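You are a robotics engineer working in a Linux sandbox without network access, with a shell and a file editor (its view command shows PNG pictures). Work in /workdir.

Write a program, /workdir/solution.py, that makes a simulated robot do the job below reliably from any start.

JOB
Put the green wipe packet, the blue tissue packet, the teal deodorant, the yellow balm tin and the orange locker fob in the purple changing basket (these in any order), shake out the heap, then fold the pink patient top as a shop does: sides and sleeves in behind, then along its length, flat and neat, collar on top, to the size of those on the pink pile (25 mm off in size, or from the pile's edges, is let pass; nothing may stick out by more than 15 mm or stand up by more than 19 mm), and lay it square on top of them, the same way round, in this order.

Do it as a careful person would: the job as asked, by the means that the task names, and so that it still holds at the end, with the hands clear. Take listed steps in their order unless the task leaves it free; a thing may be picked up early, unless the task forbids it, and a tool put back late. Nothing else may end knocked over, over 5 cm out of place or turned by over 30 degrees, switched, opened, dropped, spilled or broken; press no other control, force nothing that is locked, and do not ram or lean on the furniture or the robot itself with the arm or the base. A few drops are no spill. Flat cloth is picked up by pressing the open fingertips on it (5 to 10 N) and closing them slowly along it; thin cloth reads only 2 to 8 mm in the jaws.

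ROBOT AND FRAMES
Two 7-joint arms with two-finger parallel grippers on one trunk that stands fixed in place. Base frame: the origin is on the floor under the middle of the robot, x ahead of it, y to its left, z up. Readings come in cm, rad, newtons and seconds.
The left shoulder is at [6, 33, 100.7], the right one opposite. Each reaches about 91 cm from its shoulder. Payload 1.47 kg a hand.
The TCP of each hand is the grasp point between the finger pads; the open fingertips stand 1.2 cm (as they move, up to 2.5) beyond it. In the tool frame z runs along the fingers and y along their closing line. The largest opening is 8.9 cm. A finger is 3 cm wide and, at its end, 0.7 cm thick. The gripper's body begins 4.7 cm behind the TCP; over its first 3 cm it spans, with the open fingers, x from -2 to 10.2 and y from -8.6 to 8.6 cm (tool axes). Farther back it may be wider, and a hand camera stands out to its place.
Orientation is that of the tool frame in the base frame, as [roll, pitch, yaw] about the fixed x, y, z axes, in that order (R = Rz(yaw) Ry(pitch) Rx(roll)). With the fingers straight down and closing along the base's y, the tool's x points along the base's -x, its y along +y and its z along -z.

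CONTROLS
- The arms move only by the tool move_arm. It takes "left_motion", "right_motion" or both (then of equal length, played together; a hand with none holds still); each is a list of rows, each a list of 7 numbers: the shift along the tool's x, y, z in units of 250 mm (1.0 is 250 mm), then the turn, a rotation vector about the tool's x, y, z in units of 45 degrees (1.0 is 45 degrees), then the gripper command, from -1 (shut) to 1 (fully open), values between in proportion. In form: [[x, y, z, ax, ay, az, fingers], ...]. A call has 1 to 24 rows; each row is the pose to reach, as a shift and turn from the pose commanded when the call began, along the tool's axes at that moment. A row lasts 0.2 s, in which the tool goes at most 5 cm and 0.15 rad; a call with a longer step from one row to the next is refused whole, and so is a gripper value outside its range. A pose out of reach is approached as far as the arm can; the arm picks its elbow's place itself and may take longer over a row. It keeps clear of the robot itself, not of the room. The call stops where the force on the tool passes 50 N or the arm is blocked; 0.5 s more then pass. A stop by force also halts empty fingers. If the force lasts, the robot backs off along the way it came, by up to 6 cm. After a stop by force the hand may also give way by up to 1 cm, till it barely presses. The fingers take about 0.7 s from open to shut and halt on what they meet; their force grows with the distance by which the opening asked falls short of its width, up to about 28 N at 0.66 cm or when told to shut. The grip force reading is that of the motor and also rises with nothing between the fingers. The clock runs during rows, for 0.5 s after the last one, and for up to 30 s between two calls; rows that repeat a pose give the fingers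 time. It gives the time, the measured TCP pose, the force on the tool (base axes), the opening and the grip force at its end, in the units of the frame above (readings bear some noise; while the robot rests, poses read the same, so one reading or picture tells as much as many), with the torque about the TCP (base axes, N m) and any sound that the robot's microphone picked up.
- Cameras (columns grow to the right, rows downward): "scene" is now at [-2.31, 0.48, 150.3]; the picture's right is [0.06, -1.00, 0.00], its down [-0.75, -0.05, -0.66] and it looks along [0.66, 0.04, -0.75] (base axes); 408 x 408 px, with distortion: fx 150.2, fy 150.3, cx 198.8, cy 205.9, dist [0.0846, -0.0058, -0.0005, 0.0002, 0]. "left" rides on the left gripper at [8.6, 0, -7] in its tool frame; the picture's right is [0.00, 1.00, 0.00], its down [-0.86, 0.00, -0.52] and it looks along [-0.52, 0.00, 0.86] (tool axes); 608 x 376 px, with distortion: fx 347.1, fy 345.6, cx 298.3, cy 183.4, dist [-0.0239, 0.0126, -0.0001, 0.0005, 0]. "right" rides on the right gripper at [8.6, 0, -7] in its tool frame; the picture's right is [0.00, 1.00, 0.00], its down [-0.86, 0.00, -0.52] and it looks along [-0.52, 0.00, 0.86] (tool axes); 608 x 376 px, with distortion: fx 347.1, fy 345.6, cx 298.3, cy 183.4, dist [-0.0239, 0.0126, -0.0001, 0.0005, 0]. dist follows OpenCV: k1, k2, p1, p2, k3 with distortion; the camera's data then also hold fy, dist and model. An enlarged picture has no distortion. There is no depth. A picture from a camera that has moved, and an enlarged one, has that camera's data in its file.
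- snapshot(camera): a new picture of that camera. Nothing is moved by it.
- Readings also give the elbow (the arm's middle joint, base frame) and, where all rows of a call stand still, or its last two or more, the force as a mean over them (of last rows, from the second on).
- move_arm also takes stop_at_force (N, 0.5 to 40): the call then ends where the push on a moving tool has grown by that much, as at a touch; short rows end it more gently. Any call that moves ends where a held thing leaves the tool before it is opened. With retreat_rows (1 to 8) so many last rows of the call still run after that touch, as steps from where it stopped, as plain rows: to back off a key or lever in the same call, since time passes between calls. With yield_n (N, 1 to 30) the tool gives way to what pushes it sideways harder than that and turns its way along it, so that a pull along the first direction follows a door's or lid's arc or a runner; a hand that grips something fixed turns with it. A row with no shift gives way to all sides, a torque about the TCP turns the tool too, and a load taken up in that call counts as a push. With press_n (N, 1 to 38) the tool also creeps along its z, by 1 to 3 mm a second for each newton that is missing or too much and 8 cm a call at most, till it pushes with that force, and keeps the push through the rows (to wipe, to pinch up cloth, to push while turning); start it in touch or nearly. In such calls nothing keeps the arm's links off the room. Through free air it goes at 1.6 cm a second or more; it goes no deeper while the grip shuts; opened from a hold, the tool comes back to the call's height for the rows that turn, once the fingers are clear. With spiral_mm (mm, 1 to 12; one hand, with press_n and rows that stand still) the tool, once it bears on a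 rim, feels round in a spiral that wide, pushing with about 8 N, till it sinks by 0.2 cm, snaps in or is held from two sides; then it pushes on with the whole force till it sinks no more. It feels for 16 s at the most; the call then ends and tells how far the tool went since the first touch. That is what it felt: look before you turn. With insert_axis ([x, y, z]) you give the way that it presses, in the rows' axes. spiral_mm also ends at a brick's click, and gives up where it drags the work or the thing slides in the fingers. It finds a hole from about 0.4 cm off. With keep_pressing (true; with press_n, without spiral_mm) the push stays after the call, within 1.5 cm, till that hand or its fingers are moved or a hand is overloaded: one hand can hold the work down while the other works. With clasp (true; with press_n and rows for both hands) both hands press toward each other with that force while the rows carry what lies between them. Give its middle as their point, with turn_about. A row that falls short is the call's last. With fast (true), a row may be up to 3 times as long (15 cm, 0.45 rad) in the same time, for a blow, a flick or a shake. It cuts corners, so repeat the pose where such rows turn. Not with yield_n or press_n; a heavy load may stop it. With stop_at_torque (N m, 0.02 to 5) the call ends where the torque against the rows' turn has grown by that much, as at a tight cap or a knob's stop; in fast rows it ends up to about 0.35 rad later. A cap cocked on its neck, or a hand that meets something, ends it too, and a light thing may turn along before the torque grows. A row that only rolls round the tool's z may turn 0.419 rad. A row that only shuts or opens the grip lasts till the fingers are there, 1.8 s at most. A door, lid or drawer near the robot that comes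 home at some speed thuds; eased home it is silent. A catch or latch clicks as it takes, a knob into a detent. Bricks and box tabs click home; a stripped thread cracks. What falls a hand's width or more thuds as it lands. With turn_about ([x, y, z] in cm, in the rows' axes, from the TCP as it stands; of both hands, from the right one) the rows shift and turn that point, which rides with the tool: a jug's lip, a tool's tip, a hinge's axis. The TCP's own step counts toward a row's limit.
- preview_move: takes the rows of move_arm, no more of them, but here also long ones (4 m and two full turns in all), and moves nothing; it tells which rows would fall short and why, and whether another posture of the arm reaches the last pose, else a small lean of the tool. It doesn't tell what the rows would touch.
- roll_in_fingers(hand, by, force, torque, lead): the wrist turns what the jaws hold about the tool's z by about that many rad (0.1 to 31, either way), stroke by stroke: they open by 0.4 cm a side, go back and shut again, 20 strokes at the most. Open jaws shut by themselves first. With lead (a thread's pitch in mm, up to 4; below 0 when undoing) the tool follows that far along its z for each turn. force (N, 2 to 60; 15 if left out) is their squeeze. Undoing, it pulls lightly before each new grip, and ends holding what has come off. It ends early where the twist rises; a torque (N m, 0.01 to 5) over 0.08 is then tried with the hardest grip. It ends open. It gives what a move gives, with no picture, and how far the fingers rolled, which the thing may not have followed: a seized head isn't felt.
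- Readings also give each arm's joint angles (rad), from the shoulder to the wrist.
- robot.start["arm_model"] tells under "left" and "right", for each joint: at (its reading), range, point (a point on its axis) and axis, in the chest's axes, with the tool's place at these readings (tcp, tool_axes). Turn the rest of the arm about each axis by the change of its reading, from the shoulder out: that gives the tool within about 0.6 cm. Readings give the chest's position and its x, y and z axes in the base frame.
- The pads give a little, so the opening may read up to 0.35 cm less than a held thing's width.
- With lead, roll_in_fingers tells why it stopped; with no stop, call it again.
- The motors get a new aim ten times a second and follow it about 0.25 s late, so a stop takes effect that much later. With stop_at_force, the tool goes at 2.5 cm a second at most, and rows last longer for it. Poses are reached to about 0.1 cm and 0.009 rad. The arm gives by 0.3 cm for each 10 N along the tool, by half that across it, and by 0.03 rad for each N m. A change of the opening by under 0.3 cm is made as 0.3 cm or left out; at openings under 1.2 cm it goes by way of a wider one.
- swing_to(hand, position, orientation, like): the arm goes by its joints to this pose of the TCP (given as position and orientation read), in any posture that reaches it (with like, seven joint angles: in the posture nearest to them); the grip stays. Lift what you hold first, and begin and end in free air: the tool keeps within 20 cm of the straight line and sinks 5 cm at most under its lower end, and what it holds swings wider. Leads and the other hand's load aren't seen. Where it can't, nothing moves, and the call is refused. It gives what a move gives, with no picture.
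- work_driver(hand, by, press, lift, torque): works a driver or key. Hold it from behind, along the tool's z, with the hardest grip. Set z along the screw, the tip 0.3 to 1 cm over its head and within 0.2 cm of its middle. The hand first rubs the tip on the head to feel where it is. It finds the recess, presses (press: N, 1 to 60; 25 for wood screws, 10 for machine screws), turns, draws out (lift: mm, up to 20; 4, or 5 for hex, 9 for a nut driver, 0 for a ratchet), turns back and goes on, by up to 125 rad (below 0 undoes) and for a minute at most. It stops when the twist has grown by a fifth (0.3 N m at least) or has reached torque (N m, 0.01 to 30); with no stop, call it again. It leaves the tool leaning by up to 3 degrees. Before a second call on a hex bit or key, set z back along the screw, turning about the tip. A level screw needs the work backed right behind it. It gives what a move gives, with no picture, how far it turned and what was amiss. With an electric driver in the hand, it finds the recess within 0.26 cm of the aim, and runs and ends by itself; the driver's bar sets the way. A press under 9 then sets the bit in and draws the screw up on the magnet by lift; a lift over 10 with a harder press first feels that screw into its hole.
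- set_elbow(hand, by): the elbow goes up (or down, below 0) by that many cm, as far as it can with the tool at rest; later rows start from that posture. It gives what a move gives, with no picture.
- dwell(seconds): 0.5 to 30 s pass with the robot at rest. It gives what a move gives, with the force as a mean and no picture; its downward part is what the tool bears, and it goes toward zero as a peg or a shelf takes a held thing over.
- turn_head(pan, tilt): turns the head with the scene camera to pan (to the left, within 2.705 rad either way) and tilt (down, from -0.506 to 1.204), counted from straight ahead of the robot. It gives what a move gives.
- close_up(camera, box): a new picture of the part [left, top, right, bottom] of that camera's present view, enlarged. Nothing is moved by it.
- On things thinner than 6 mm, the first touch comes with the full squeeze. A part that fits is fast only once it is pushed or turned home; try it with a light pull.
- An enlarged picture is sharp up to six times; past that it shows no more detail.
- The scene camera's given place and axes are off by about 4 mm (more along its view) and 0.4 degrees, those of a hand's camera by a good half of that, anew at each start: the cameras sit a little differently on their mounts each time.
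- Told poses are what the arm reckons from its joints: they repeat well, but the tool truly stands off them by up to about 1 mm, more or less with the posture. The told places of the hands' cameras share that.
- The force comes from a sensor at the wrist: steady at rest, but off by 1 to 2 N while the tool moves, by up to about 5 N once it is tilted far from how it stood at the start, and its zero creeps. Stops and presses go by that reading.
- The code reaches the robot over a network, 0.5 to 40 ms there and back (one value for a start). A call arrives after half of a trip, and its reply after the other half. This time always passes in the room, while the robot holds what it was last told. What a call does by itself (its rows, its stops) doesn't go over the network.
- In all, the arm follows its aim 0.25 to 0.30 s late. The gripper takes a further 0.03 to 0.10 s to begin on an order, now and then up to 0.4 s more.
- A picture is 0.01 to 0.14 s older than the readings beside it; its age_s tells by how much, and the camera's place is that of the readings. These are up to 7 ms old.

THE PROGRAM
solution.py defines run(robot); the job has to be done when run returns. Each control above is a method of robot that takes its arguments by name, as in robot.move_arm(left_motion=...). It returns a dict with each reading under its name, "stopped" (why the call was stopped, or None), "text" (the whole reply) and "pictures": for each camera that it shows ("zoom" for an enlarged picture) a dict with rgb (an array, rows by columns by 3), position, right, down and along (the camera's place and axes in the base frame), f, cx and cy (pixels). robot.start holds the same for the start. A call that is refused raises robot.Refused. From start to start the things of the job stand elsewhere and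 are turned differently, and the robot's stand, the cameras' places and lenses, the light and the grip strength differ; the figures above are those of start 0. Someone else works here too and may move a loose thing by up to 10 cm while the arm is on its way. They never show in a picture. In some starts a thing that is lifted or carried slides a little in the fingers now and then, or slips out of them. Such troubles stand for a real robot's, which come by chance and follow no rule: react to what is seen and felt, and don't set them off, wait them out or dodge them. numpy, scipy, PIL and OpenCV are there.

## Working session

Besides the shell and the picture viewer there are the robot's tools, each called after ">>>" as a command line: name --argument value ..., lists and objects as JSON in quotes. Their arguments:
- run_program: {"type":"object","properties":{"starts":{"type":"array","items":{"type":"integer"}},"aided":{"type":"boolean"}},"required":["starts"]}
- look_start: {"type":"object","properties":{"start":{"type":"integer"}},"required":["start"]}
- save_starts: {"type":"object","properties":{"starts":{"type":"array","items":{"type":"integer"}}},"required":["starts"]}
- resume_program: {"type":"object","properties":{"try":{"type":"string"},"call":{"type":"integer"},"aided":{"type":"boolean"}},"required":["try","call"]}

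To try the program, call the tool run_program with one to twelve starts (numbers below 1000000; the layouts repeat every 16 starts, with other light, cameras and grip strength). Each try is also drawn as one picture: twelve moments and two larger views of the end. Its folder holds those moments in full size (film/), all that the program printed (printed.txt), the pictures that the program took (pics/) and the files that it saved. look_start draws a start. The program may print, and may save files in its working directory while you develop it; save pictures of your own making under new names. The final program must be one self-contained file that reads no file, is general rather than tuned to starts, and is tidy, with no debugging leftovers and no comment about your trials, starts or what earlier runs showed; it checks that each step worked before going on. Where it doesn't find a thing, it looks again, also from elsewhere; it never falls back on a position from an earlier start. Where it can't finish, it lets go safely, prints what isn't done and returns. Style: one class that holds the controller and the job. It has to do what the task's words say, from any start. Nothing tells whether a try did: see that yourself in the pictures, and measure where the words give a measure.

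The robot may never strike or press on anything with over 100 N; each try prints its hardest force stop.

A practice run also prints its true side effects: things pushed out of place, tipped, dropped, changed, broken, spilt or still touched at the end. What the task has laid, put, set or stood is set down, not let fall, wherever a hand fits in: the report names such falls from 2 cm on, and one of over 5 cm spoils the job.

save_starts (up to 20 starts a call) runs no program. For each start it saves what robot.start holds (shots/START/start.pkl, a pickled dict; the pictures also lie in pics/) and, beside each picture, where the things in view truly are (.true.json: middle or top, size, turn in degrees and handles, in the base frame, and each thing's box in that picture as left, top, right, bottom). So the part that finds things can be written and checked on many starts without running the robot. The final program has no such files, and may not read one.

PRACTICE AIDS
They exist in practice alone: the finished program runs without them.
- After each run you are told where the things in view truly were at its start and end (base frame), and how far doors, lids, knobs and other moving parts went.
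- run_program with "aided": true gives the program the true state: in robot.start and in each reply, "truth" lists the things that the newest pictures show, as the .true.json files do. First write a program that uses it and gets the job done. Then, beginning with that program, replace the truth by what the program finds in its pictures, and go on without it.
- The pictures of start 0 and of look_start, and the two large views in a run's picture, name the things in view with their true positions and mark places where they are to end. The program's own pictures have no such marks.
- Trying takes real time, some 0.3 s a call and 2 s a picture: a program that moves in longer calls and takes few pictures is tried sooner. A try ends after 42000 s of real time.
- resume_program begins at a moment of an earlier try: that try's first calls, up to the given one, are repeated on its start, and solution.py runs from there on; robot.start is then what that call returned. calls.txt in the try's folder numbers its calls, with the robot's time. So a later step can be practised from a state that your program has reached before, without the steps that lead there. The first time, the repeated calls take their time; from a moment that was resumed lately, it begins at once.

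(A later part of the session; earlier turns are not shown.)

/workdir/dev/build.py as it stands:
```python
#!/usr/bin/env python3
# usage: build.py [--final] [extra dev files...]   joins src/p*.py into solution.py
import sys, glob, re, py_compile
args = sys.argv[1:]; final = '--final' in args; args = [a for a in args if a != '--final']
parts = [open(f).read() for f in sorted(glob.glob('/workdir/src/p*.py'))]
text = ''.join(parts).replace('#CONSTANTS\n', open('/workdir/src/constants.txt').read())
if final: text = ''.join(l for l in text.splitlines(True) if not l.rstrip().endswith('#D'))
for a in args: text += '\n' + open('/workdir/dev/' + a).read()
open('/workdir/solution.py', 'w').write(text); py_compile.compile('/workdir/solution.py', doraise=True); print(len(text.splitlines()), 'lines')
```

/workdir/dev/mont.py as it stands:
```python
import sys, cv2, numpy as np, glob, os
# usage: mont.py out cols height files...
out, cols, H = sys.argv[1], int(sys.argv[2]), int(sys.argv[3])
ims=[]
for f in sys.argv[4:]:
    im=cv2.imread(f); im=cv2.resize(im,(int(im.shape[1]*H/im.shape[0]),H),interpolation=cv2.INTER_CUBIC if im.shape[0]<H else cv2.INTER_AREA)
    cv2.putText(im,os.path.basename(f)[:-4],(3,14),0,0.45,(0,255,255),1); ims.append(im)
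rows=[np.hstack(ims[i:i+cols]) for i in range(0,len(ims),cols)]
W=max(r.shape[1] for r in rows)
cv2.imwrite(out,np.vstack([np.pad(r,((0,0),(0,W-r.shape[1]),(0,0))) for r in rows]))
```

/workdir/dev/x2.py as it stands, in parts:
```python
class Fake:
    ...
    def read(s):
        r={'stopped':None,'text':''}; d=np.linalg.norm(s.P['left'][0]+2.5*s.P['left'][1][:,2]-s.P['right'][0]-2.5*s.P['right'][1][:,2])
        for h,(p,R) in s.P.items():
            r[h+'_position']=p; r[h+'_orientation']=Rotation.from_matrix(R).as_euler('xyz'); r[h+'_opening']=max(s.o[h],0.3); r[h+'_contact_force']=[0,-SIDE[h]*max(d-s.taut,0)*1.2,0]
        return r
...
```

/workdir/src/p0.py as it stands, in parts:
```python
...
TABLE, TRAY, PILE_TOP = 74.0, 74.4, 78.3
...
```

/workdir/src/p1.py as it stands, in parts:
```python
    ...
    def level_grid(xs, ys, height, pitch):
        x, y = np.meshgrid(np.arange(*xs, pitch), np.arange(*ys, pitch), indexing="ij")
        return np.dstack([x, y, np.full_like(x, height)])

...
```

>>> run_program --starts '[0,1,2,3,4,5,8,9,11,12,14,15]'

```text
start 0: the program crashed; ended at 9 s after 4 calls; force stops 0; side effects: none; picture: runs/013_start0/film.png
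truly, at the start (base frame, cm): green wipe packet middle [56.7, 31.9, 75.4], turned -4.0 degrees; cubicle basket top [66.6, 53.0, 74.4], turned -111.0 degrees; blue tissue packet middle [56.2, 24.5, 75.5], turned -4.0 degrees; teal deodorant middle [55.7, 17.5, 77.5], turned -94.0 degrees; yellow balm tin middle [55.3, 11.1, 75.5], turned -94.0 degrees; orange locker fob middle [54.8, 4.7, 75.2], turned -94.0 degrees; pink patient top middle [80.2, 14.3, 78.4], its own corners (two of the hem, then the upper outer ends) [[70.8, 13.4, 74.4], [81.2, 16.1, 74.2], [72.1, 1.7, 75.2], [73.3, 20.2, 74.1]], the middle of its top edge [91.1, 11.1, 74.5], 12% lying open; toiletries tray middle [55.8, 18.5, 74.4], turned -94.0 degrees
truly, at the end (base frame, cm): green wipe packet middle [56.7, 31.9, 75.4], turned -4.0 degrees; cubicle basket top [66.6, 53.0, 74.4], turned -111.0 degrees; blue tissue packet middle [56.2, 24.5, 75.5], turned -4.0 degrees; teal deodorant middle [55.7, 17.5, 77.5], turned -94.0 degrees; yellow balm tin middle [55.3, 11.1, 75.5], turned -94.0 degrees; orange locker fob middle [54.8, 4.7, 75.2], turned -94.0 degrees; pink patient top middle [80.2, 14.3, 78.4], its own corners (two of the hem, then the upper outer ends) [[70.8, 13.4, 74.4], [81.2, 16.1, 74.2], [72.1, 1.7, 75.2], [73.3, 20.2, 74.1]], the middle of its top edge [91.1, 11.1, 74.5], 12% lying open; purple changing basket middle [66.6, 53.0, 76.5], turned -111.0 degrees
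Traceback (most recent call last):
  File "solution.py", line 887, in run
    robot = Spy(robot); j = Job(robot); j.get_ready(); j.survey()
                                                       ~~~~~~~~^^
  File "solution.py", line 357, in survey
    seen = [self.find_pile(self.zoom(self.level_grid((46, 101, 54), (-52, 4, 55), TABLE, 1)[..., :3])),
                                     ~~~~~~~~~~~~~~~^^^^^^^^^^^^^^^^^^^^^^^^^^^^^^^^^^^^^^^
  File "solution.py", line 239, in level_grid
    x, y = np.meshgrid(np.arange(*xs, pitch), np.arange(*ys, pitch), indexing="ij")
                       ~~~~~~~~~^^^^^^^^^^^^
TypeError: Cannot interpret '1' as a data type

start 1: the program crashed; ended at 8 s after 4 calls; force stops 0; side effects: none; picture: runs/013_start1/film.png
truly, at the start (base frame, cm): green wipe packet middle [55.1, 42.6, 75.4], turned 0.0 degrees; cubicle basket top [64.2, 63.2, 74.4], turned -84.0 degrees; blue tissue packet middle [55.1, 35.1, 75.5], turned 0.0 degrees; teal deodorant middle [55.0, 28.1, 77.5], turned -90.0 degrees; yellow balm tin middle [55.0, 21.7, 75.5], turned -90.0 degrees; orange locker fob middle [54.9, 15.3, 75.2], turned -90.0 degrees; pink patient top middle [81.8, 19.8, 78.4], its own corners (two of the hem, then the upper outer ends) [[91.2, 20.6, 74.4], [80.8, 17.9, 74.2], [89.9, 32.3, 75.2], [88.7, 13.8, 74.1]], the middle of its top edge [70.9, 22.9, 74.5], 12% lying open; toiletries tray middle [55.0, 29.1, 74.4], turned -90.0 degrees
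truly, at the end (base frame, cm): green wipe packet middle [55.1, 42.6, 75.4], turned 0.0 degrees; cubicle basket top [64.2, 63.2, 74.4], turned -84.0 degrees; blue tissue packet middle [55.1, 35.1, 75.5], turned 0.0 degrees; teal deodorant middle [55.0, 28.1, 77.5], turned -90.0 degrees; yellow balm tin middle [55.0, 21.7, 75.5], turned -90.0 degrees; orange locker fob middle [54.9, 15.3, 75.2], turned -90.0 degrees; pink patient top middle [81.8, 19.8, 78.4], its own corners (two of the hem, then the upper outer ends) [[91.2, 20.6, 74.4], [80.8, 17.9, 74.2], [89.9, 32.3, 75.2], [88.7, 13.8, 74.1]], the middle of its top edge [70.9, 22.9, 74.5], 12% lying open; purple changing basket middle [64.2, 63.2, 76.5], turned -84.0 degrees
Traceback (most recent call last):
  File "solution.py", line 887, in run
    robot = Spy(robot); j = Job(robot); j.get_ready(); j.survey()
                                                       ~~~~~~~~^^
  File "solution.py", line 357, in survey
    seen = [self.find_pile(self.zoom(self.level_grid((46, 101, 54), (-52, 4, 55), TABLE, 1)[..., :3])),
                                     ~~~~~~~~~~~~~~~^^^^^^^^^^^^^^^^^^^^^^^^^^^^^^^^^^^^^^^
  File "solution.py", line 239, in level_grid
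    x, y = np.meshgrid(np.arange(*xs, pitch), np.arange(*ys, pitch), indexing="ij")
                       ~~~~~~~~~^^^^^^^^^^^^
TypeError: Cannot interpret '1' as a data type

start 2: the program crashed; ended at 9 s after 4 calls; force stops 0; side effects: none; picture: runs/013_start2/film.png
truly, at the start (base frame, cm): green wipe packet middle [55.7, 38.7, 75.4], turned 2.0 degrees; cubicle basket top [62.0, 57.6, 74.4], turned -96.0 degrees; blue tissue packet middle [56.0, 31.2, 75.5], turned 2.0 degrees; teal deodorant middle [56.3, 24.2, 77.5], turned -88.0 degrees; yellow balm tin middle [56.6, 17.8, 75.5], turned -88.0 degrees; orange locker fob middle [56.8, 11.4, 75.2], turned -88.0 degrees; pink patient top middle [80.2, 19.3, 78.4], its own corners (two of the hem, then the upper outer ends) [[70.8, 18.4, 74.4], [81.2, 21.1, 74.2], [72.1, 6.7, 75.2], [73.3, 25.2, 74.1]], the middle of its top edge [91.1, 16.1, 74.5], 12% lying open; toiletries tray middle [56.3, 25.2, 74.4], turned -88.0 degrees; folded pink top middle [70.3, -24.7, 77.3], turned -88.0 degrees; folded pink top middle [70.9, -25.2, 75.4], turned -90.0 degrees; linen tray middle [71.1, -25.1, 74.4], turned -89.0 degrees; purple changing basket middle [62.0, 57.6, 76.5], turned -96.0 degrees
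truly, at the end (base frame, cm): green wipe packet middle [55.7, 38.7, 75.4], turned 2.0 degrees; cubicle basket top [62.0, 57.6, 74.4], turned -96.0 degrees; blue tissue packet middle [56.0, 31.2, 75.5], turned 2.0 degrees; teal deodorant middle [56.3, 24.2, 77.5], turned -88.0 degrees; yellow balm tin middle [56.6, 17.8, 75.5], turned -88.0 degrees; orange locker fob middle [56.8, 11.4, 75.2], turned -88.0 degrees; pink patient top middle [80.2, 19.3, 78.4], its own corners (two of the hem, then the upper outer ends) [[70.8, 18.4, 74.4], [81.2, 21.1, 74.2], [72.1, 6.7, 75.2], [73.3, 25.2, 74.1]], the middle of its top edge [91.1, 16.1, 74.5], 12% lying open; purple changing basket middle [62.0, 57.6, 76.5], turned -96.0 degrees
Traceback (most recent call last):
  File "solution.py", line 887, in run
    robot = Spy(robot); j = Job(robot); j.get_ready(); j.survey()
                                                       ~~~~~~~~^^
  File "solution.py", line 357, in survey
    seen = [self.find_pile(self.zoom(self.level_grid((46, 101, 54), (-52, 4, 55), TABLE, 1)[..., :3])),
                                     ~~~~~~~~~~~~~~~^^^^^^^^^^^^^^^^^^^^^^^^^^^^^^^^^^^^^^^
  File "solution.py", line 239, in level_grid
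    x, y = np.meshgrid(np.arange(*xs, pitch), np.arange(*ys, pitch), indexing="ij")
                       ~~~~~~~~~^^^^^^^^^^^^
TypeError: Cannot interpret '1' as a data type

start 3: the program crashed; ended at 9 s after 4 calls; force stops 0; side effects: none; picture: runs/013_start3/film.png
truly, at the start (base frame, cm): green wipe packet middle [56.9, 38.1, 75.4], turned 1.0 degrees; cubicle basket top [57.5, 54.8, 74.4], turned -90.0 degrees; blue tissue packet middle [57.0, 30.6, 75.5], turned 1.0 degrees; teal deodorant middle [57.1, 23.6, 77.5], turned -89.0 degrees; yellow balm tin middle [57.3, 17.2, 75.5], turned -89.0 degrees; orange locker fob middle [57.4, 10.8, 75.2], turned -89.0 degrees; pink patient top middle [80.2, 19.3, 78.4], its own corners (two of the hem, then the upper outer ends) [[70.8, 18.4, 74.4], [81.2, 21.1, 74.2], [72.1, 6.7, 75.2], [73.3, 25.2, 74.1]], the middle of its top edge [91.1, 16.1, 74.5], 12% lying open; toiletries tray middle [57.1, 24.6, 74.4], turned -89.0 degrees; purple changing basket middle [57.5, 54.8, 76.5], turned -90.0 degrees
truly, at the end (base frame, cm): green wipe packet middle [56.9, 38.1, 75.4], turned 1.0 degrees; cubicle basket top [57.5, 54.8, 74.4], turned -90.0 degrees; blue tissue packet middle [57.0, 30.6, 75.5], turned 1.0 degrees; teal deodorant middle [57.1, 23.6, 77.5], turned -89.0 degrees; yellow balm tin middle [57.3, 17.2, 75.5], turned -89.0 degrees; orange locker fob middle [57.4, 10.8, 75.2], turned -89.0 degrees; pink patient top middle [80.2, 19.3, 78.4], its own corners (two of the hem, then the upper outer ends) [[70.8, 18.4, 74.4], [81.2, 21.1, 74.2], [72.1, 6.7, 75.2], [73.3, 25.2, 74.1]], the middle of its top edge [91.1, 16.1, 74.5], 12% lying open; purple changing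 basket middle [57.5, 54.8, 76.5], turned -90.0 degrees
Traceback (most recent call last):
  File "solution.py", line 887, in run
    robot = Spy(robot); j = Job(robot); j.get_ready(); j.survey()
                                                       ~~~~~~~~^^
  File "solution.py", line 357, in survey
    seen = [self.find_pile(self.zoom(self.level_grid((46, 101, 54), (-52, 4, 55), TABLE, 1)[..., :3])),
                                     ~~~~~~~~~~~~~~~^^^^^^^^^^^^^^^^^^^^^^^^^^^^^^^^^^^^^^^
  File "solution.py", line 239, in level_grid
    x, y = np.meshgrid(np.arange(*xs, pitch), np.arange(*ys, pitch), indexing="ij")
                       ~~~~~~~~~^^^^^^^^^^^^
TypeError: Cannot interpret '1' as a data type

start 4: the program crashed; ended at 8 s after 4 calls; force stops 0; side effects: none; picture: runs/013_start4/film.png
truly, at the start (base frame, cm): green wipe packet middle [60.1, 36.7, 75.4], turned -9.0 degrees; cubicle basket top [66.9, 54.1, 74.4], turned -93.0 degrees; blue tissue packet middle [58.9, 29.3, 75.5], turned -9.0 degrees; teal deodorant middle [57.8, 22.4, 77.5], turned -99.0 degrees; yellow balm tin middle [56.8, 16.1, 75.5], turned -99.0 degrees; orange locker fob middle [55.9, 9.8, 75.2], turned -99.0 degrees; pink patient top middle [81.8, 14.8, 78.4], its own corners (two of the hem, then the upper outer ends) [[91.2, 15.6, 74.4], [80.8, 12.9, 74.2], [89.9, 27.3, 75.2], [88.7, 8.8, 74.1]], the middle of its top edge [70.9, 17.9, 74.5], 12% lying open; toiletries tray middle [58.0, 23.4, 74.4], turned -99.0 degrees
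truly, at the end (base frame, cm): green wipe packet middle [60.1, 36.7, 75.4], turned -9.0 degrees; cubicle basket top [66.9, 54.1, 74.4], turned -93.0 degrees; blue tissue packet middle [58.9, 29.3, 75.5], turned -9.0 degrees; teal deodorant middle [57.8, 22.4, 77.5], turned -99.0 degrees; yellow balm tin middle [56.8, 16.1, 75.5], turned -99.0 degrees; orange locker fob middle [55.9, 9.8, 75.2], turned -99.0 degrees; pink patient top middle [81.8, 14.8, 78.4], its own corners (two of the hem, then the upper outer ends) [[91.2, 15.6, 74.4], [80.8, 12.9, 74.2], [89.9, 27.3, 75.2], [88.7, 8.8, 74.1]], the middle of its top edge [70.9, 17.9, 74.5], 12% lying open; purple changing basket middle [66.9, 54.1, 76.5], turned -93.0 degrees
Traceback (most recent call last):
  File "solution.py", line 887, in run
    robot = Spy(robot); j = Job(robot); j.get_ready(); j.survey()
                                                       ~~~~~~~~^^
  File "solution.py", line 357, in survey
    seen = [self.find_pile(self.zoom(self.level_grid((46, 101, 54), (-52, 4, 55), TABLE, 1)[..., :3])),
                                     ~~~~~~~~~~~~~~~^^^^^^^^^^^^^^^^^^^^^^^^^^^^^^^^^^^^^^^
  File "solution.py", line 239, in level_grid
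    x, y = np.meshgrid(np.arange(*xs, pitch), np.arange(*ys, pitch), indexing="ij")
                       ~~~~~~~~~^^^^^^^^^^^^
TypeError: Cannot interpret '1' as a data type

start 5: the program crashed; ended at 8 s after 4 calls; force stops 0; side effects: none; picture: runs/013_start5/film.png
truly, at the start (base frame, cm): green wipe packet middle [55.2, 32.8, 75.4], turned 1.0 degrees; cubicle basket top [69.9, 50.6, 74.4], turned -100.0 degrees; blue tissue packet middle [55.3, 25.3, 75.5], turned 1.0 degrees; teal deodorant middle [55.5, 18.3, 77.5], turned -89.0 degrees; yellow balm tin middle [55.6, 11.9, 75.5], turned -89.0 degrees; orange locker fob middle [55.7, 5.5, 75.2], turned -89.0 degrees; pink patient top middle [80.2, 14.3, 78.4], its own corners (two of the hem, then the upper outer ends) [[70.8, 13.4, 74.4], [81.2, 16.1, 74.2], [72.1, 1.7, 75.2], [73.3, 20.2, 74.1]], the middle of its top edge [91.1, 11.1, 74.5], 12% lying open; toiletries tray middle [55.4, 19.3, 74.4], turned -89.0 degrees; purple changing basket middle [69.9, 50.6, 76.5], turned -100.0 degrees
truly, at the end (base frame, cm): green wipe packet middle [55.2, 32.8, 75.4], turned 1.0 degrees; cubicle basket top [69.9, 50.6, 74.4], turned -100.0 degrees; blue tissue packet middle [55.3, 25.3, 75.5], turned 1.0 degrees; teal deodorant middle [55.5, 18.3, 77.5], turned -89.0 degrees; yellow balm tin middle [55.6, 11.9, 75.5], turned -89.0 degrees; orange locker fob middle [55.7, 5.5, 75.2], turned -89.0 degrees; pink patient top middle [80.2, 14.3, 78.4], its own corners (two of the hem, then the upper outer ends) [[70.8, 13.4, 74.4], [81.2, 16.1, 74.2], [72.1, 1.7, 75.2], [73.3, 20.2, 74.1]], the middle of its top edge [91.1, 11.1, 74.5], 12% lying open; purple changing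 basket middle [69.9, 50.6, 76.5], turned -100.0 degrees
Traceback (most recent call last):
  File "solution.py", line 887, in run
    robot = Spy(robot); j = Job(robot); j.get_ready(); j.survey()
                                                       ~~~~~~~~^^
  File "solution.py", line 357, in survey
    seen = [self.find_pile(self.zoom(self.level_grid((46, 101, 54), (-52, 4, 55), TABLE, 1)[..., :3])),
                                     ~~~~~~~~~~~~~~~^^^^^^^^^^^^^^^^^^^^^^^^^^^^^^^^^^^^^^^
  File "solution.py", line 239, in level_grid
    x, y = np.meshgrid(np.arange(*xs, pitch), np.arange(*ys, pitch), indexing="ij")
                       ~~~~~~~~~^^^^^^^^^^^^
TypeError: Cannot interpret '1' as a data type

start 8: the program crashed; ended at 8 s after 4 calls; force stops 0; side effects: none; picture: runs/013_start8/film.png
truly, at the start (base frame, cm): green wipe packet middle [57.2, 31.8, 75.4], turned -2.0 degrees; cubicle basket top [59.0, 48.3, 74.4], turned -91.0 degrees; blue tissue packet middle [56.9, 24.3, 75.5], turned -2.0 degrees; teal deodorant middle [56.6, 17.3, 77.5], turned -92.0 degrees; yellow balm tin middle [56.3, 10.9, 75.5], turned -92.0 degrees; orange locker fob middle [56.1, 4.5, 75.2], turned -92.0 degrees; pink patient top middle [80.2, 14.3, 78.4], its own corners (two of the hem, then the upper outer ends) [[70.8, 13.4, 74.4], [81.2, 16.1, 74.2], [72.1, 1.7, 75.2], [73.3, 20.2, 74.1]], the middle of its top edge [91.1, 11.1, 74.5], 12% lying open; toiletries tray middle [56.7, 18.3, 74.4], turned -92.0 degrees; purple changing basket middle [59.0, 48.3, 76.5], turned -91.0 degrees
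truly, at the end (base frame, cm): green wipe packet middle [57.2, 31.8, 75.4], turned -2.0 degrees; cubicle basket top [59.0, 48.3, 74.4], turned -91.0 degrees; blue tissue packet middle [56.9, 24.3, 75.5], turned -2.0 degrees; teal deodorant middle [56.6, 17.3, 77.5], turned -92.0 degrees; yellow balm tin middle [56.3, 10.9, 75.5], turned -92.0 degrees; orange locker fob middle [56.1, 4.5, 75.2], turned -92.0 degrees; pink patient top middle [80.2, 14.3, 78.4], its own corners (two of the hem, then the upper outer ends) [[70.8, 13.4, 74.4], [81.2, 16.1, 74.2], [72.1, 1.7, 75.2], [73.3, 20.2, 74.1]], the middle of its top edge [91.1, 11.1, 74.5], 12% lying open; purple changing basket middle [59.0, 48.3, 76.5], turned -91.0 degrees
Traceback (most recent call last):
  File "solution.py", line 887, in run
    robot = Spy(robot); j = Job(robot); j.get_ready(); j.survey()
                                                       ~~~~~~~~^^
  File "solution.py", line 357, in survey
    seen = [self.find_pile(self.zoom(self.level_grid((46, 101, 54), (-52, 4, 55), TABLE, 1)[..., :3])),
                                     ~~~~~~~~~~~~~~~^^^^^^^^^^^^^^^^^^^^^^^^^^^^^^^^^^^^^^^
  File "solution.py", line 239, in level_grid
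    x, y = np.meshgrid(np.arange(*xs, pitch), np.arange(*ys, pitch), indexing="ij")
                       ~~~~~~~~~^^^^^^^^^^^^
TypeError: Cannot interpret '1' as a data type

start 9: the program crashed; ended at 8 s after 4 calls; force stops 0; side effects: none; picture: runs/013_start9/film.png
truly, at the start (base frame, cm): green wipe packet middle [56.3, 33.7, 75.4], turned -4.0 degrees; cubicle basket top [64.9, 53.2, 74.4], turned -61.0 degrees; blue tissue packet middle [55.9, 26.2, 75.5], turned -4.0 degrees; teal deodorant middle [55.4, 19.2, 77.5], turned -94.0 degrees; yellow balm tin middle [55.0, 12.8, 75.5], turned -94.0 degrees; orange locker fob middle [54.6, 6.4, 75.2], turned -94.0 degrees; pink patient top middle [80.2, 14.3, 78.4], its own corners (two of the hem, then the upper outer ends) [[70.8, 13.4, 74.4], [81.2, 16.1, 74.2], [72.1, 1.7, 75.2], [73.3, 20.2, 74.1]], the middle of its top edge [91.1, 11.1, 74.5], 12% lying open; toiletries tray middle [55.5, 20.2, 74.4], turned -94.0 degrees
truly, at the end (base frame, cm): green wipe packet middle [56.3, 33.7, 75.4], turned -4.0 degrees; cubicle basket top [64.9, 53.2, 74.4], turned -61.0 degrees; blue tissue packet middle [55.9, 26.2, 75.5], turned -4.0 degrees; teal deodorant middle [55.4, 19.2, 77.5], turned -94.0 degrees; yellow balm tin middle [55.0, 12.8, 75.5], turned -94.0 degrees; orange locker fob middle [54.6, 6.4, 75.2], turned -94.0 degrees; pink patient top middle [80.2, 14.3, 78.4], its own corners (two of the hem, then the upper outer ends) [[70.8, 13.4, 74.4], [81.2, 16.1, 74.2], [72.1, 1.7, 75.2], [73.3, 20.2, 74.1]], the middle of its top edge [91.1, 11.1, 74.5], 12% lying open; purple changing basket middle [64.9, 53.2, 76.5], turned -61.0 degrees
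Traceback (most recent call last):
  File "solution.py", line 887, in run
    robot = Spy(robot); j = Job(robot); j.get_ready(); j.survey()
                                                       ~~~~~~~~^^
  File "solution.py", line 357, in survey
    seen = [self.find_pile(self.zoom(self.level_grid((46, 101, 54), (-52, 4, 55), TABLE, 1)[..., :3])),
                                     ~~~~~~~~~~~~~~~^^^^^^^^^^^^^^^^^^^^^^^^^^^^^^^^^^^^^^^
  File "solution.py", line 239, in level_grid
    x, y = np.meshgrid(np.arange(*xs, pitch), np.arange(*ys, pitch), indexing="ij")
                       ~~~~~~~~~^^^^^^^^^^^^
TypeError: Cannot interpret '1' as a data type

start 11: the program crashed; ended at 8 s after 4 calls; force stops 0; side effects: none; picture: runs/013_start11/film.png
truly, at the start (base frame, cm): green wipe packet middle [54.7, 37.1, 75.4], turned 0.0 degrees; cubicle basket top [60.2, 58.8, 74.4], turned -96.0 degrees; blue tissue packet middle [54.7, 29.6, 75.5], turned 0.0 degrees; teal deodorant middle [54.8, 22.6, 77.5], turned -90.0 degrees; yellow balm tin middle [54.8, 16.2, 75.5], turned -90.0 degrees; orange locker fob middle [54.8, 9.8, 75.2], turned -90.0 degrees; pink patient top middle [80.2, 19.3, 78.4], its own corners (two of the hem, then the upper outer ends) [[70.8, 18.4, 74.4], [81.2, 21.1, 74.2], [72.1, 6.7, 75.2], [73.3, 25.2, 74.1]], the middle of its top edge [91.1, 16.1, 74.5], 12% lying open; purple changing basket middle [60.2, 58.8, 76.5], turned -96.0 degrees; toiletries tray middle [54.8, 23.6, 74.4], turned -90.0 degrees; folded pink top middle [74.9, -23.5, 77.3], turned -78.0 degrees; folded pink top middle [75.6, -23.9, 75.4], turned -81.0 degrees; linen tray middle [75.8, -23.8, 74.4], turned -79.0 degrees
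truly, at the end (base frame, cm): green wipe packet middle [54.7, 37.1, 75.4], turned 0.0 degrees; cubicle basket top [60.2, 58.8, 74.4], turned -96.0 degrees; blue tissue packet middle [54.7, 29.6, 75.5], turned 0.0 degrees; teal deodorant middle [54.8, 22.6, 77.5], turned -90.0 degrees; yellow balm tin middle [54.8, 16.2, 75.5], turned -90.0 degrees; orange locker fob middle [54.8, 9.8, 75.2], turned -90.0 degrees; pink patient top middle [80.2, 19.3, 78.4], its own corners (two of the hem, then the upper outer ends) [[70.8, 18.4, 74.4], [81.2, 21.1, 74.2], [72.1, 6.7, 75.2], [73.3, 25.2, 74.1]], the middle of its top edge [91.1, 16.1, 74.5], 12% lying open; purple changing basket middle [60.2, 58.8, 76.5], turned -96.0 degrees
Traceback (most recent call last):
  File "solution.py", line 887, in run
    robot = Spy(robot); j = Job(robot); j.get_ready(); j.survey()
                                                       ~~~~~~~~^^
  File "solution.py", line 357, in survey
    seen = [self.find_pile(self.zoom(self.level_grid((46, 101, 54), (-52, 4, 55), TABLE, 1)[..., :3])),
                                     ~~~~~~~~~~~~~~~^^^^^^^^^^^^^^^^^^^^^^^^^^^^^^^^^^^^^^^
  File "solution.py", line 239, in level_grid
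    x, y = np.meshgrid(np.arange(*xs, pitch), np.arange(*ys, pitch), indexing="ij")
                       ~~~~~~~~~^^^^^^^^^^^^
TypeError: Cannot interpret '1' as a data type

start 12: the program crashed; ended at 9 s after 4 calls; force stops 0; side effects: none; picture: runs/013_start12/film.png
truly, at the start (base frame, cm): green wipe packet middle [57.3, 32.1, 75.4], turned 0.0 degrees; cubicle basket top [65.9, 52.0, 74.4], turned -114.0 degrees; blue tissue packet middle [57.3, 24.6, 75.5], turned 0.0 degrees; teal deodorant middle [57.2, 17.6, 77.5], turned -90.0 degrees; yellow balm tin middle [57.2, 11.2, 75.5], turned -90.0 degrees; orange locker fob middle [57.2, 4.8, 75.2], turned -90.0 degrees; pink patient top middle [80.2, 14.3, 78.4], its own corners (two of the hem, then the upper outer ends) [[70.8, 13.4, 74.4], [81.2, 16.1, 74.2], [72.1, 1.7, 75.2], [73.3, 20.2, 74.1]], the middle of its top edge [91.1, 11.1, 74.5], 12% lying open; toiletries tray middle [57.2, 18.6, 74.4], turned -90.0 degrees; folded pink top middle [73.9, -28.8, 77.3], turned -100.0 degrees
truly, at the end (base frame, cm): green wipe packet middle [57.3, 32.1, 75.4], turned 0.0 degrees; cubicle basket top [65.9, 52.0, 74.4], turned -114.0 degrees; blue tissue packet middle [57.3, 24.6, 75.5], turned 0.0 degrees; teal deodorant middle [57.2, 17.6, 77.5], turned -90.0 degrees; yellow balm tin middle [57.2, 11.2, 75.5], turned -90.0 degrees; orange locker fob middle [57.2, 4.8, 75.2], turned -90.0 degrees; pink patient top middle [80.2, 14.3, 78.4], its own corners (two of the hem, then the upper outer ends) [[70.8, 13.4, 74.4], [81.2, 16.1, 74.2], [72.1, 1.7, 75.2], [73.3, 20.2, 74.1]], the middle of its top edge [91.1, 11.1, 74.5], 12% lying open; purple changing basket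 middle [65.9, 52.0, 76.5], turned -114.0 degrees
Traceback (most recent call last):
  File "solution.py", line 887, in run
    robot = Spy(robot); j = Job(robot); j.get_ready(); j.survey()
                                                       ~~~~~~~~^^
  File "solution.py", line 357, in survey
    seen = [self.find_pile(self.zoom(self.level_grid((46, 101, 54), (-52, 4, 55), TABLE, 1)[..., :3])),
                                     ~~~~~~~~~~~~~~~^^^^^^^^^^^^^^^^^^^^^^^^^^^^^^^^^^^^^^^
  File "solution.py", line 239, in level_grid
    x, y = np.meshgrid(np.arange(*xs, pitch), np.arange(*ys, pitch), indexing="ij")
                       ~~~~~~~~~^^^^^^^^^^^^
TypeError: Cannot interpret '1' as a data type

start 14: the program crashed; ended at 8 s after 4 calls; force stops 0; side effects: none; picture: runs/013_start14/film.png
truly, at the start (base frame, cm): green wipe packet middle [57.9, 41.5, 75.4], turned -3.0 degrees; cubicle basket top [63.6, 62.0, 74.4], turned -95.0 degrees; blue tissue packet middle [57.5, 34.1, 75.5], turned -3.0 degrees; teal deodorant middle [57.1, 27.1, 77.5], turned -93.0 degrees; yellow balm tin middle [56.8, 20.7, 75.5], turned -93.0 degrees; orange locker fob middle [56.4, 14.3, 75.2], turned -93.0 degrees; pink patient top middle [81.8, 19.8, 78.4], its own corners (two of the hem, then the upper outer ends) [[91.2, 20.6, 74.4], [80.8, 17.9, 74.2], [89.9, 32.3, 75.2], [88.7, 13.8, 74.1]], the middle of its top edge [70.9, 22.9, 74.5], 12% lying open; toiletries tray middle [57.2, 28.1, 74.4], turned -93.0 degrees; folded pink top middle [74.4, -18.3, 77.3], turned -81.0 degrees; folded pink top middle [75.1, -18.7, 75.4], turned -83.0 degrees; linen tray middle [75.3, -18.6, 74.4], turned -82.0 degrees
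truly, at the end (base frame, cm): green wipe packet middle [57.9, 41.5, 75.4], turned -3.0 degrees; cubicle basket top [63.6, 62.0, 74.4], turned -95.0 degrees; blue tissue packet middle [57.5, 34.1, 75.5], turned -3.0 degrees; teal deodorant middle [57.1, 27.1, 77.5], turned -93.0 degrees; yellow balm tin middle [56.8, 20.7, 75.5], turned -93.0 degrees; orange locker fob middle [56.4, 14.3, 75.2], turned -93.0 degrees; pink patient top middle [81.8, 19.8, 78.4], its own corners (two of the hem, then the upper outer ends) [[91.2, 20.6, 74.4], [80.8, 17.9, 74.2], [89.9, 32.3, 75.2], [88.7, 13.8, 74.1]], the middle of its top edge [70.9, 22.9, 74.5], 12% lying open; purple changing basket middle [63.6, 62.0, 76.5], turned -95.0 degrees
Traceback (most recent call last):
  File "solution.py", line 887, in run
    robot = Spy(robot); j = Job(robot); j.get_ready(); j.survey()
                                                       ~~~~~~~~^^
  File "solution.py", line 357, in survey
    seen = [self.find_pile(self.zoom(self.level_grid((46, 101, 54), (-52, 4, 55), TABLE, 1)[..., :3])),
                                     ~~~~~~~~~~~~~~~^^^^^^^^^^^^^^^^^^^^^^^^^^^^^^^^^^^^^^^
  File "solution.py", line 239, in level_grid
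    x, y = np.meshgrid(np.arange(*xs, pitch), np.arange(*ys, pitch), indexing="ij")
                       ~~~~~~~~~^^^^^^^^^^^^
TypeError: Cannot interpret '1' as a data type

start 15: the program crashed; ended at 8 s after 4 calls; force stops 0; side effects: none; picture: runs/013_start15/film.png
truly, at the start (base frame, cm): green wipe packet middle [56.2, 37.9, 75.4], turned -1.0 degrees; cubicle basket top [64.9, 58.5, 74.4], turned -81.0 degrees; blue tissue packet middle [56.1, 30.4, 75.5], turned -1.0 degrees; teal deodorant middle [56.0, 23.4, 77.5], turned -91.0 degrees; yellow balm tin middle [55.9, 17.0, 75.5], turned -91.0 degrees; orange locker fob middle [55.8, 10.6, 75.2], turned -91.0 degrees; pink patient top middle [81.8, 14.8, 78.4], its own corners (two of the hem, then the upper outer ends) [[91.2, 15.6, 74.4], [80.8, 12.9, 74.2], [89.9, 27.3, 75.2], [88.7, 8.8, 74.1]], the middle of its top edge [70.9, 17.9, 74.5], 12% lying open; toiletries tray middle [56.0, 24.4, 74.4], turned -91.0 degrees
truly, at the end (base frame, cm): green wipe packet middle [56.2, 37.9, 75.4], turned -1.0 degrees; cubicle basket top [64.9, 58.5, 74.4], turned -81.0 degrees; blue tissue packet middle [56.1, 30.4, 75.5], turned -1.0 degrees; teal deodorant middle [56.0, 23.4, 77.5], turned -91.0 degrees; yellow balm tin middle [55.9, 17.0, 75.5], turned -91.0 degrees; orange locker fob middle [55.8, 10.6, 75.2], turned -91.0 degrees; pink patient top middle [81.8, 14.8, 78.4], its own corners (two of the hem, then the upper outer ends) [[91.2, 15.6, 74.4], [80.8, 12.9, 74.2], [89.9, 27.3, 75.2], [88.7, 8.8, 74.1]], the middle of its top edge [70.9, 17.9, 74.5], 12% lying open; purple changing basket middle [64.9, 58.5, 76.5], turned -81.0 degrees
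Traceback (most recent call last):
  File "solution.py", line 887, in run
    robot = Spy(robot); j = Job(robot); j.get_ready(); j.survey()
                                                       ~~~~~~~~^^
  File "solution.py", line 357, in survey
    seen = [self.find_pile(self.zoom(self.level_grid((46, 101, 54), (-52, 4, 55), TABLE, 1)[..., :3])),
                                     ~~~~~~~~~~~~~~~^^^^^^^^^^^^^^^^^^^^^^^^^^^^^^^^^^^^^^^
  File "solution.py", line 239, in level_grid
    x, y = np.meshgrid(np.arange(*xs, pitch), np.arange(*ys, pitch), indexing="ij")
                       ~~~~~~~~~^^^^^^^^^^^^
TypeError: Cannot interpret '1' as a data type
```

```bash
cd /workdir; python3 - <<'E'
p='/workdir/src/p2.py'; t=open(p).read()
t=t.replace("self.level_grid((46, 101, 54), (-52, 4, 55), TABLE, 1)[..., :3]","self.level_grid((46, 101), (-52, 4), TABLE, 9)")
open(p,'w').write(t)
E
python3 dev/build.py dbg.py x2.py
```

```text
904 lines
```

>>> run_program --starts '[5,14]'

```text
start 5: the program crashed; ended at 28 s after 20 calls; force stops 0; side effects: none; picture: runs/014_start5/film.png
truly, at the start (base frame, cm): green wipe packet middle [55.2, 32.8, 75.4], turned 1.0 degrees; cubicle basket top [69.9, 50.6, 74.4], turned -100.0 degrees; blue tissue packet middle [55.3, 25.3, 75.5], turned 1.0 degrees; teal deodorant middle [55.5, 18.3, 77.5], turned -89.0 degrees; yellow balm tin middle [55.6, 11.9, 75.5], turned -89.0 degrees; orange locker fob middle [55.7, 5.5, 75.2], turned -89.0 degrees; pink patient top middle [80.2, 14.3, 78.4], its own corners (two of the hem, then the upper outer ends) [[70.8, 13.4, 74.4], [81.2, 16.1, 74.2], [72.1, 1.7, 75.2], [73.3, 20.2, 74.1]], the middle of its top edge [91.1, 11.1, 74.5], 12% lying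 open; toiletries tray middle [55.4, 19.3, 74.4], turned -89.0 degrees; purple changing basket middle [69.9, 50.6, 76.5], turned -100.0 degrees
truly, at the end (base frame, cm): green wipe packet middle [55.2, 32.8, 75.4], turned 1.0 degrees; cubicle basket top [69.9, 50.6, 74.4], turned -100.0 degrees; blue tissue packet middle [55.3, 25.3, 75.5], turned 1.0 degrees; teal deodorant middle [55.5, 18.3, 77.5], turned -89.0 degrees; yellow balm tin middle [55.6, 11.9, 75.5], turned -89.0 degrees; orange locker fob middle [55.7, 5.5, 75.2], turned -89.0 degrees; pink patient top middle [80.2, 14.3, 78.4], its own corners (two of the hem, then the upper outer ends) [[70.8, 13.4, 74.4], [81.2, 16.1, 74.2], [72.1, 1.7, 75.2], [73.3, 20.2, 74.1]], the middle of its top edge [91.1, 11.1, 74.5], 12% lying open; purple changing basket middle [69.9, 50.6, 76.5], turned -100.0 degrees; toiletries tray middle [55.4, 19.3, 74.4], turned -89.0 degrees
Traceback (most recent call last):
  File "solution.py", line 892, in run
    for name in ITEMS: print('STOW', name, j.stow(name))
                                           ~~~~~~^^^^^^
  File "solution.py", line 422, in stow
    held = self.pick(name, found)
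  File "solution.py", line 381, in pick
    length, width, _, height = ITEMS[name][1][which]
    ^^^^^^^^^^^^^^^^^^^^^^^^
ValueError: too many values to unpack (expected 4)

start 14: the program crashed; ended at 26 s after 20 calls; force stops 0; side effects: none; picture: runs/014_start14/film.png
truly, at the start (base frame, cm): green wipe packet middle [57.9, 41.5, 75.4], turned -3.0 degrees; cubicle basket top [63.6, 62.0, 74.4], turned -95.0 degrees; blue tissue packet middle [57.5, 34.1, 75.5], turned -3.0 degrees; teal deodorant middle [57.1, 27.1, 77.5], turned -93.0 degrees; yellow balm tin middle [56.8, 20.7, 75.5], turned -93.0 degrees; orange locker fob middle [56.4, 14.3, 75.2], turned -93.0 degrees; pink patient top middle [81.8, 19.8, 78.4], its own corners (two of the hem, then the upper outer ends) [[91.2, 20.6, 74.4], [80.8, 17.9, 74.2], [89.9, 32.3, 75.2], [88.7, 13.8, 74.1]], the middle of its top edge [70.9, 22.9, 74.5], 12% lying open; toiletries tray middle [57.2, 28.1, 74.4], turned -93.0 degrees; folded pink top middle [74.4, -18.3, 77.3], turned -81.0 degrees; folded pink top middle [75.1, -18.7, 75.4], turned -83.0 degrees; linen tray middle [75.3, -18.6, 74.4], turned -82.0 degrees
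truly, at the end (base frame, cm): green wipe packet middle [57.9, 41.5, 75.4], turned -3.0 degrees; cubicle basket top [63.6, 62.0, 74.4], turned -95.0 degrees; blue tissue packet middle [57.5, 34.1, 75.5], turned -3.0 degrees; teal deodorant middle [57.1, 27.1, 77.5], turned -93.0 degrees; yellow balm tin middle [56.8, 20.7, 75.5], turned -93.0 degrees; orange locker fob middle [56.4, 14.3, 75.2], turned -93.0 degrees; pink patient top middle [81.8, 19.8, 78.4], its own corners (two of the hem, then the upper outer ends) [[91.2, 20.6, 74.4], [80.8, 17.9, 74.2], [89.9, 32.3, 75.2], [88.7, 13.8, 74.1]], the middle of its top edge [70.9, 22.9, 74.5], 12% lying open; toiletries tray middle [57.2, 28.1, 74.4], turned -93.0 degrees; purple changing basket middle [63.6, 62.0, 76.5], turned -95.0 degrees
Traceback (most recent call last):
  File "solution.py", line 892, in run
    for name in ITEMS: print('STOW', name, j.stow(name))
                                           ~~~~~~^^^^^^
  File "solution.py", line 422, in stow
    held = self.pick(name, found)
  File "solution.py", line 381, in pick
    length, width, _, height = ITEMS[name][1][which]
    ^^^^^^^^^^^^^^^^^^^^^^^^
ValueError: too many values to unpack (expected 4)
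```

```bash
cd /workdir; sed -i 's/length, width, _, height = ITEMS/length, width, _, _, height = ITEMS/' src/p2.py; python3 dev/build.py dbg.py x2.py; grep -v '^#' runs/014_start5/log.txt runs/014_start14/log.txt | cut -c1-330
```

```text
904 lines
runs/014_start5/log.txt:locate [ 74.  -27.3] (array([ 74.4, -28.6]), np.float64(-0.06141238582024533), np.float64(0.5684625720694042), 0)
runs/014_start5/log.txt:locate [69.7 51.7] (array([69.6, 50.7]), np.float64(-0.17453287826041608), np.float64(0.4820085080167338), 0)
runs/014_start5/log.txt:head [(array([ 74. , -27.3]), np.float64(-0.045737124673058904), np.float64(0.6598103517348818), 0), (array([69.7, 51.7]), np.float64(-0.16504468278333784), np.float64(0.11614330365195463), 0)] [-0.51, -0.08, -0.21]
runs/014_start5/log.txt:SURVEY (array([ 74.4, -28.6]), np.float64(-0.06141238582024533), np.float64(0.5684625720694042), 0) (array([69.6, 50.7]), np.float64(-0.17453287826041608), np.float64(0.4820085080167338), 0)
runs/014_start5/log.txt:locate (58, 22) None
runs/014_start5/log.txt:locate (58, 42) (array([55.4, 18.7]), np.float64(1.2217312398750022), np.float64(0.3463975407474472), 0)
runs/014_start14/log.txt:locate [ 73.6 -19.1] (array([ 73.6, -18.5]), np.float64(0.153429678404589), np.float64(0.5118812322725326), 0)
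runs/014_start14/log.txt:locate [63.5 61.6] (array([63.6, 61.7]), np.float64(-0.0872655992755671), np.float64(0.5020025595798817), 0)
runs/014_start14/log.txt:head [(array([ 73.6, -19.1]), np.float64(0.1613716221855659), np.float64(0.5862310712817429), 0), (array([63.5, 61.6]), np.float64(-0.08328290122888937), np.float64(0.1122082979389401), 0)] [0.17, -0.01, 0.05]
runs/014_start14/log.txt:SURVEY (array([ 73.6, -18.5]), np.float64(0.153429678404589), np.float64(0.5118812322725326), 0) (array([63.6, 61.7]), np.float64(-0.0872655992755671), np.float64(0.5020025595798817), 0)
runs/014_start14/log.txt:locate (58, 22) None
runs/014_start14/log.txt:locate (58, 42) (array([57.5, 27.2]), np.float64(1.3962630931324096), np.float64(0.6061352985286401), 0)
```

>>> run_program --starts '[5,14]'

```text
start 5: the program ran to its end; ended at 118 s after 102 calls; force stops 0; side effects: none; picture: runs/015_start5/film.png
truly, at the start (base frame, cm): green wipe packet middle [55.2, 32.8, 75.4], turned 1.0 degrees; cubicle basket top [69.9, 50.6, 74.4], turned -100.0 degrees; blue tissue packet middle [55.3, 25.3, 75.5], turned 1.0 degrees; teal deodorant middle [55.5, 18.3, 77.5], turned -89.0 degrees; yellow balm tin middle [55.6, 11.9, 75.5], turned -89.0 degrees; orange locker fob middle [55.7, 5.5, 75.2], turned -89.0 degrees; pink patient top middle [80.2, 14.3, 78.4], its own corners (two of the hem, then the upper outer ends) [[70.8, 13.4, 74.4], [81.2, 16.1, 74.2], [72.1, 1.7, 75.2], [73.3, 20.2, 74.1]], the middle of its top edge [91.1, 11.1, 74.5], 12% lying open; toiletries tray middle [55.4, 19.3, 74.4], turned -89.0 degrees; purple changing basket middle [69.9, 50.6, 76.5], turned -100.0 degrees
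truly, at the end (base frame, cm): green wipe packet middle [72.0, 46.0, 75.4], turned -10.0 degrees; cubicle basket top [69.9, 50.6, 74.4], turned -100.0 degrees; blue tissue packet middle [73.4, 54.6, 75.5], turned -10.0 degrees; teal deodorant middle [66.4, 57.6, 77.5], turned -98.0 degrees; yellow balm tin middle [65.0, 46.1, 75.5], turned -96.0 degrees; orange locker fob middle [65.8, 51.2, 75.2], turned -100.0 degrees; pink patient top middle [80.2, 14.3, 78.4], its own corners (two of the hem, then the upper outer ends) [[70.8, 13.4, 74.4], [81.2, 16.1, 74.2], [72.1, 1.7, 75.2], [73.3, 20.2, 74.1]], the middle of its top edge [91.1, 11.1, 74.5], 12% lying open; purple changing basket middle [69.9, 50.6, 76.5], turned -100.0 degrees

start 14: the program ran to its end; ended at 118 s after 99 calls; force stops 0; side effects: none; picture: runs/015_start14/film.png
truly, at the start (base frame, cm): green wipe packet middle [57.9, 41.5, 75.4], turned -3.0 degrees; cubicle basket top [63.6, 62.0, 74.4], turned -95.0 degrees; blue tissue packet middle [57.5, 34.1, 75.5], turned -3.0 degrees; teal deodorant middle [57.1, 27.1, 77.5], turned -93.0 degrees; yellow balm tin middle [56.8, 20.7, 75.5], turned -93.0 degrees; orange locker fob middle [56.4, 14.3, 75.2], turned -93.0 degrees; pink patient top middle [81.8, 19.8, 78.4], its own corners (two of the hem, then the upper outer ends) [[91.2, 20.6, 74.4], [80.8, 17.9, 74.2], [89.9, 32.3, 75.2], [88.7, 13.8, 74.1]], the middle of its top edge [70.9, 22.9, 74.5], 12% lying open; toiletries tray middle [57.2, 28.1, 74.4], turned -93.0 degrees; folded pink top middle [74.4, -18.3, 77.3], turned -81.0 degrees; folded pink top middle [75.1, -18.7, 75.4], turned -83.0 degrees; linen tray middle [75.3, -18.6, 74.4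], turned -82.0 degrees
truly, at the end (base frame, cm): green wipe packet middle [66.3, 57.2, 75.4], turned -5.0 degrees; cubicle basket top [63.6, 62.0, 74.4], turned -95.0 degrees; blue tissue packet middle [67.1, 65.9, 75.5], turned -5.0 degrees; teal deodorant middle [59.8, 68.1, 77.5], turned -101.0 degrees; yellow balm tin middle [59.1, 56.7, 75.5], turned -97.0 degrees; orange locker fob middle [59.7, 61.9, 75.2], turned -95.0 degrees; pink patient top middle [81.8, 19.8, 78.4], its own corners (two of the hem, then the upper outer ends) [[91.2, 20.6, 74.4], [80.8, 17.9, 74.2], [89.9, 32.3, 75.2], [88.7, 13.8, 74.1]], the middle of its top edge [70.9, 22.9, 74.5], 12% lying open; purple changing basket middle [63.6, 62.0, 76.5], turned -95.0 degrees
```

```bash
cd /workdir; grep -E '^(locate|pick|STOW)' runs/015_start14/log.txt | sed 's/np.float64//g; s/array//g' | sed -E 's/([0-9]\.[0-9]{2})[0-9]+/\1/g' | cut -c1-200; for s in 5 14; do grep -E '^PREVIEW' runs/015_start$s/log.txt | cut -c1-400; done; ls runs/015_start14/pics | grep png | tr '\n' ' '
```

```text
locate [ 73.6 -19.1] (([ 73.4, -18.6]), (0.15), (0.53), 0)
locate [63.5 61.5] (([63.7, 61.7]), (-0.08), (0.49), 0)
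locate (58, 22) None
locate (58, 42) (([57.4, 27.3]), (1.22), (0.62), 0)
pick teal deodorant (([57.4, 27.3]), (1.22), (0.62), 0) (([57.6, 26.9]), (0.08), (0.45), 0)
pick teal deodorant (([57.6, 26.9]), (0.08), (0.45), 0) (([57.2, 26.9]), (-1.89e-07), (0.22), 0)
STOW teal deodorant True
locate (58, 22) (([57.8, 40.8]), (-0.03), (0.10), 1)
pick green wipe packet (([57.8, 40.8]), (-0.03), (0.10), 1) (([57.9, 41.3]), (-0.05), (0.06), 0)
pick green wipe packet (([57.9, 41.3]), (-0.05), (0.06), 0) (([57.8, 41.3]), (-0.05), (0.06), 0)
STOW green wipe packet True
locate (58, 22) (([57.5, 33.9]), (-0.05), (0.10), 0)
pick blue tissue packet (([57.5, 33.9]), (-0.05), (0.10), 0) (([57.5, 33.8]), (-0.04), (0.01), 0)
pick blue tissue packet (([57.5, 33.8]), (-0.04), (0.01), 0) (([57.5, 33.8]), (-0.04), (0.02), 0)
STOW blue tissue packet True
locate (58, 22) (([56.8, 20.5]), (-0.82), (0.02), 0)
pick yellow balm tin (([56.8, 20.5]), (-0.82), (0.02), 0) (([56.7, 20.5]), (0.61), (0.05), 0)
pick yellow balm tin (([56.7, 20.5]), (0.61), (0.05), 0) (([56.8, 20.4]), (-0.78), (0.06), 0)
STOW yellow balm tin True
locate (58, 22) (([56.4, 14.1]), (-0.04), (0.11), 0)
pick orange locker fob (([56.4, 14.1]), (-0.04), (0.11), 0) (([56.4, 14.1]), (-0.05), (0.12), 0)
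pick orange locker fob (([56.4, 14.1]), (-0.05), (0.12), 0) (([56.4, 14. ]), (-0.04), (0.12), 0)
STOW orange locker fob True
PREVIEW 0 every row is in reach
PREVIEW 14 every row is in reach
PREVIEW 28 every row is in reach
PREVIEW 42 every row is in reach
PREVIEW 56 every row is in reach
PREVIEW 70 every row is in reach
PREVIEW 84 every row is in reach
PREVIEW 98 every row is in reach
PREVIEW 112 every row is in reach
PREVIEW 126 every row is in reach
PREVIEW 140 every row is in reach
PREVIEW 154 every row is in reach
PREVIEW 168 every row is in reach
PREVIEW 182 every row is in reach
PREVIEW 0 every row is in reach
PREVIEW 14 every row is in reach
PREVIEW 28 every row is in reach
PREVIEW 42 every row is in reach
PREVIEW 56 every row is in reach
PREVIEW 70 every row is in reach
PREVIEW 84 every row is in reach
PREVIEW 98 every row is in reach
PREVIEW 112 every row is in reach
PREVIEW 126 every row is in reach
PREVIEW 140 every row is in reach
PREVIEW 154 every row is in reach
PREVIEW 168 every row is in reach
000_left.png 000_right.png 000_scene.png 005_scene.png 006_zoom.png 007_zoom.png 009_right.png 013_left.png 015_right.png 018_right.png 022_left.png 024_left.png 026_left.png 029_left.png 040_left.png 042_left.png 044_left.png 055_left.png 058_left.png 060_left.png 071_left.png 074_left.png 076_left.png 088_left.png 090_left.png 092_left.png 104_left.png 
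```

```bash
cd /workdir; P=runs/015_start14/pics; python3 dev/mont.py /tmp/a.png 3 330 $P/009_right.png $P/015_right.png $P/018_right.png $P/022_left.png $P/024_left.png $P/104_left.png
```

```text
(no output)
```

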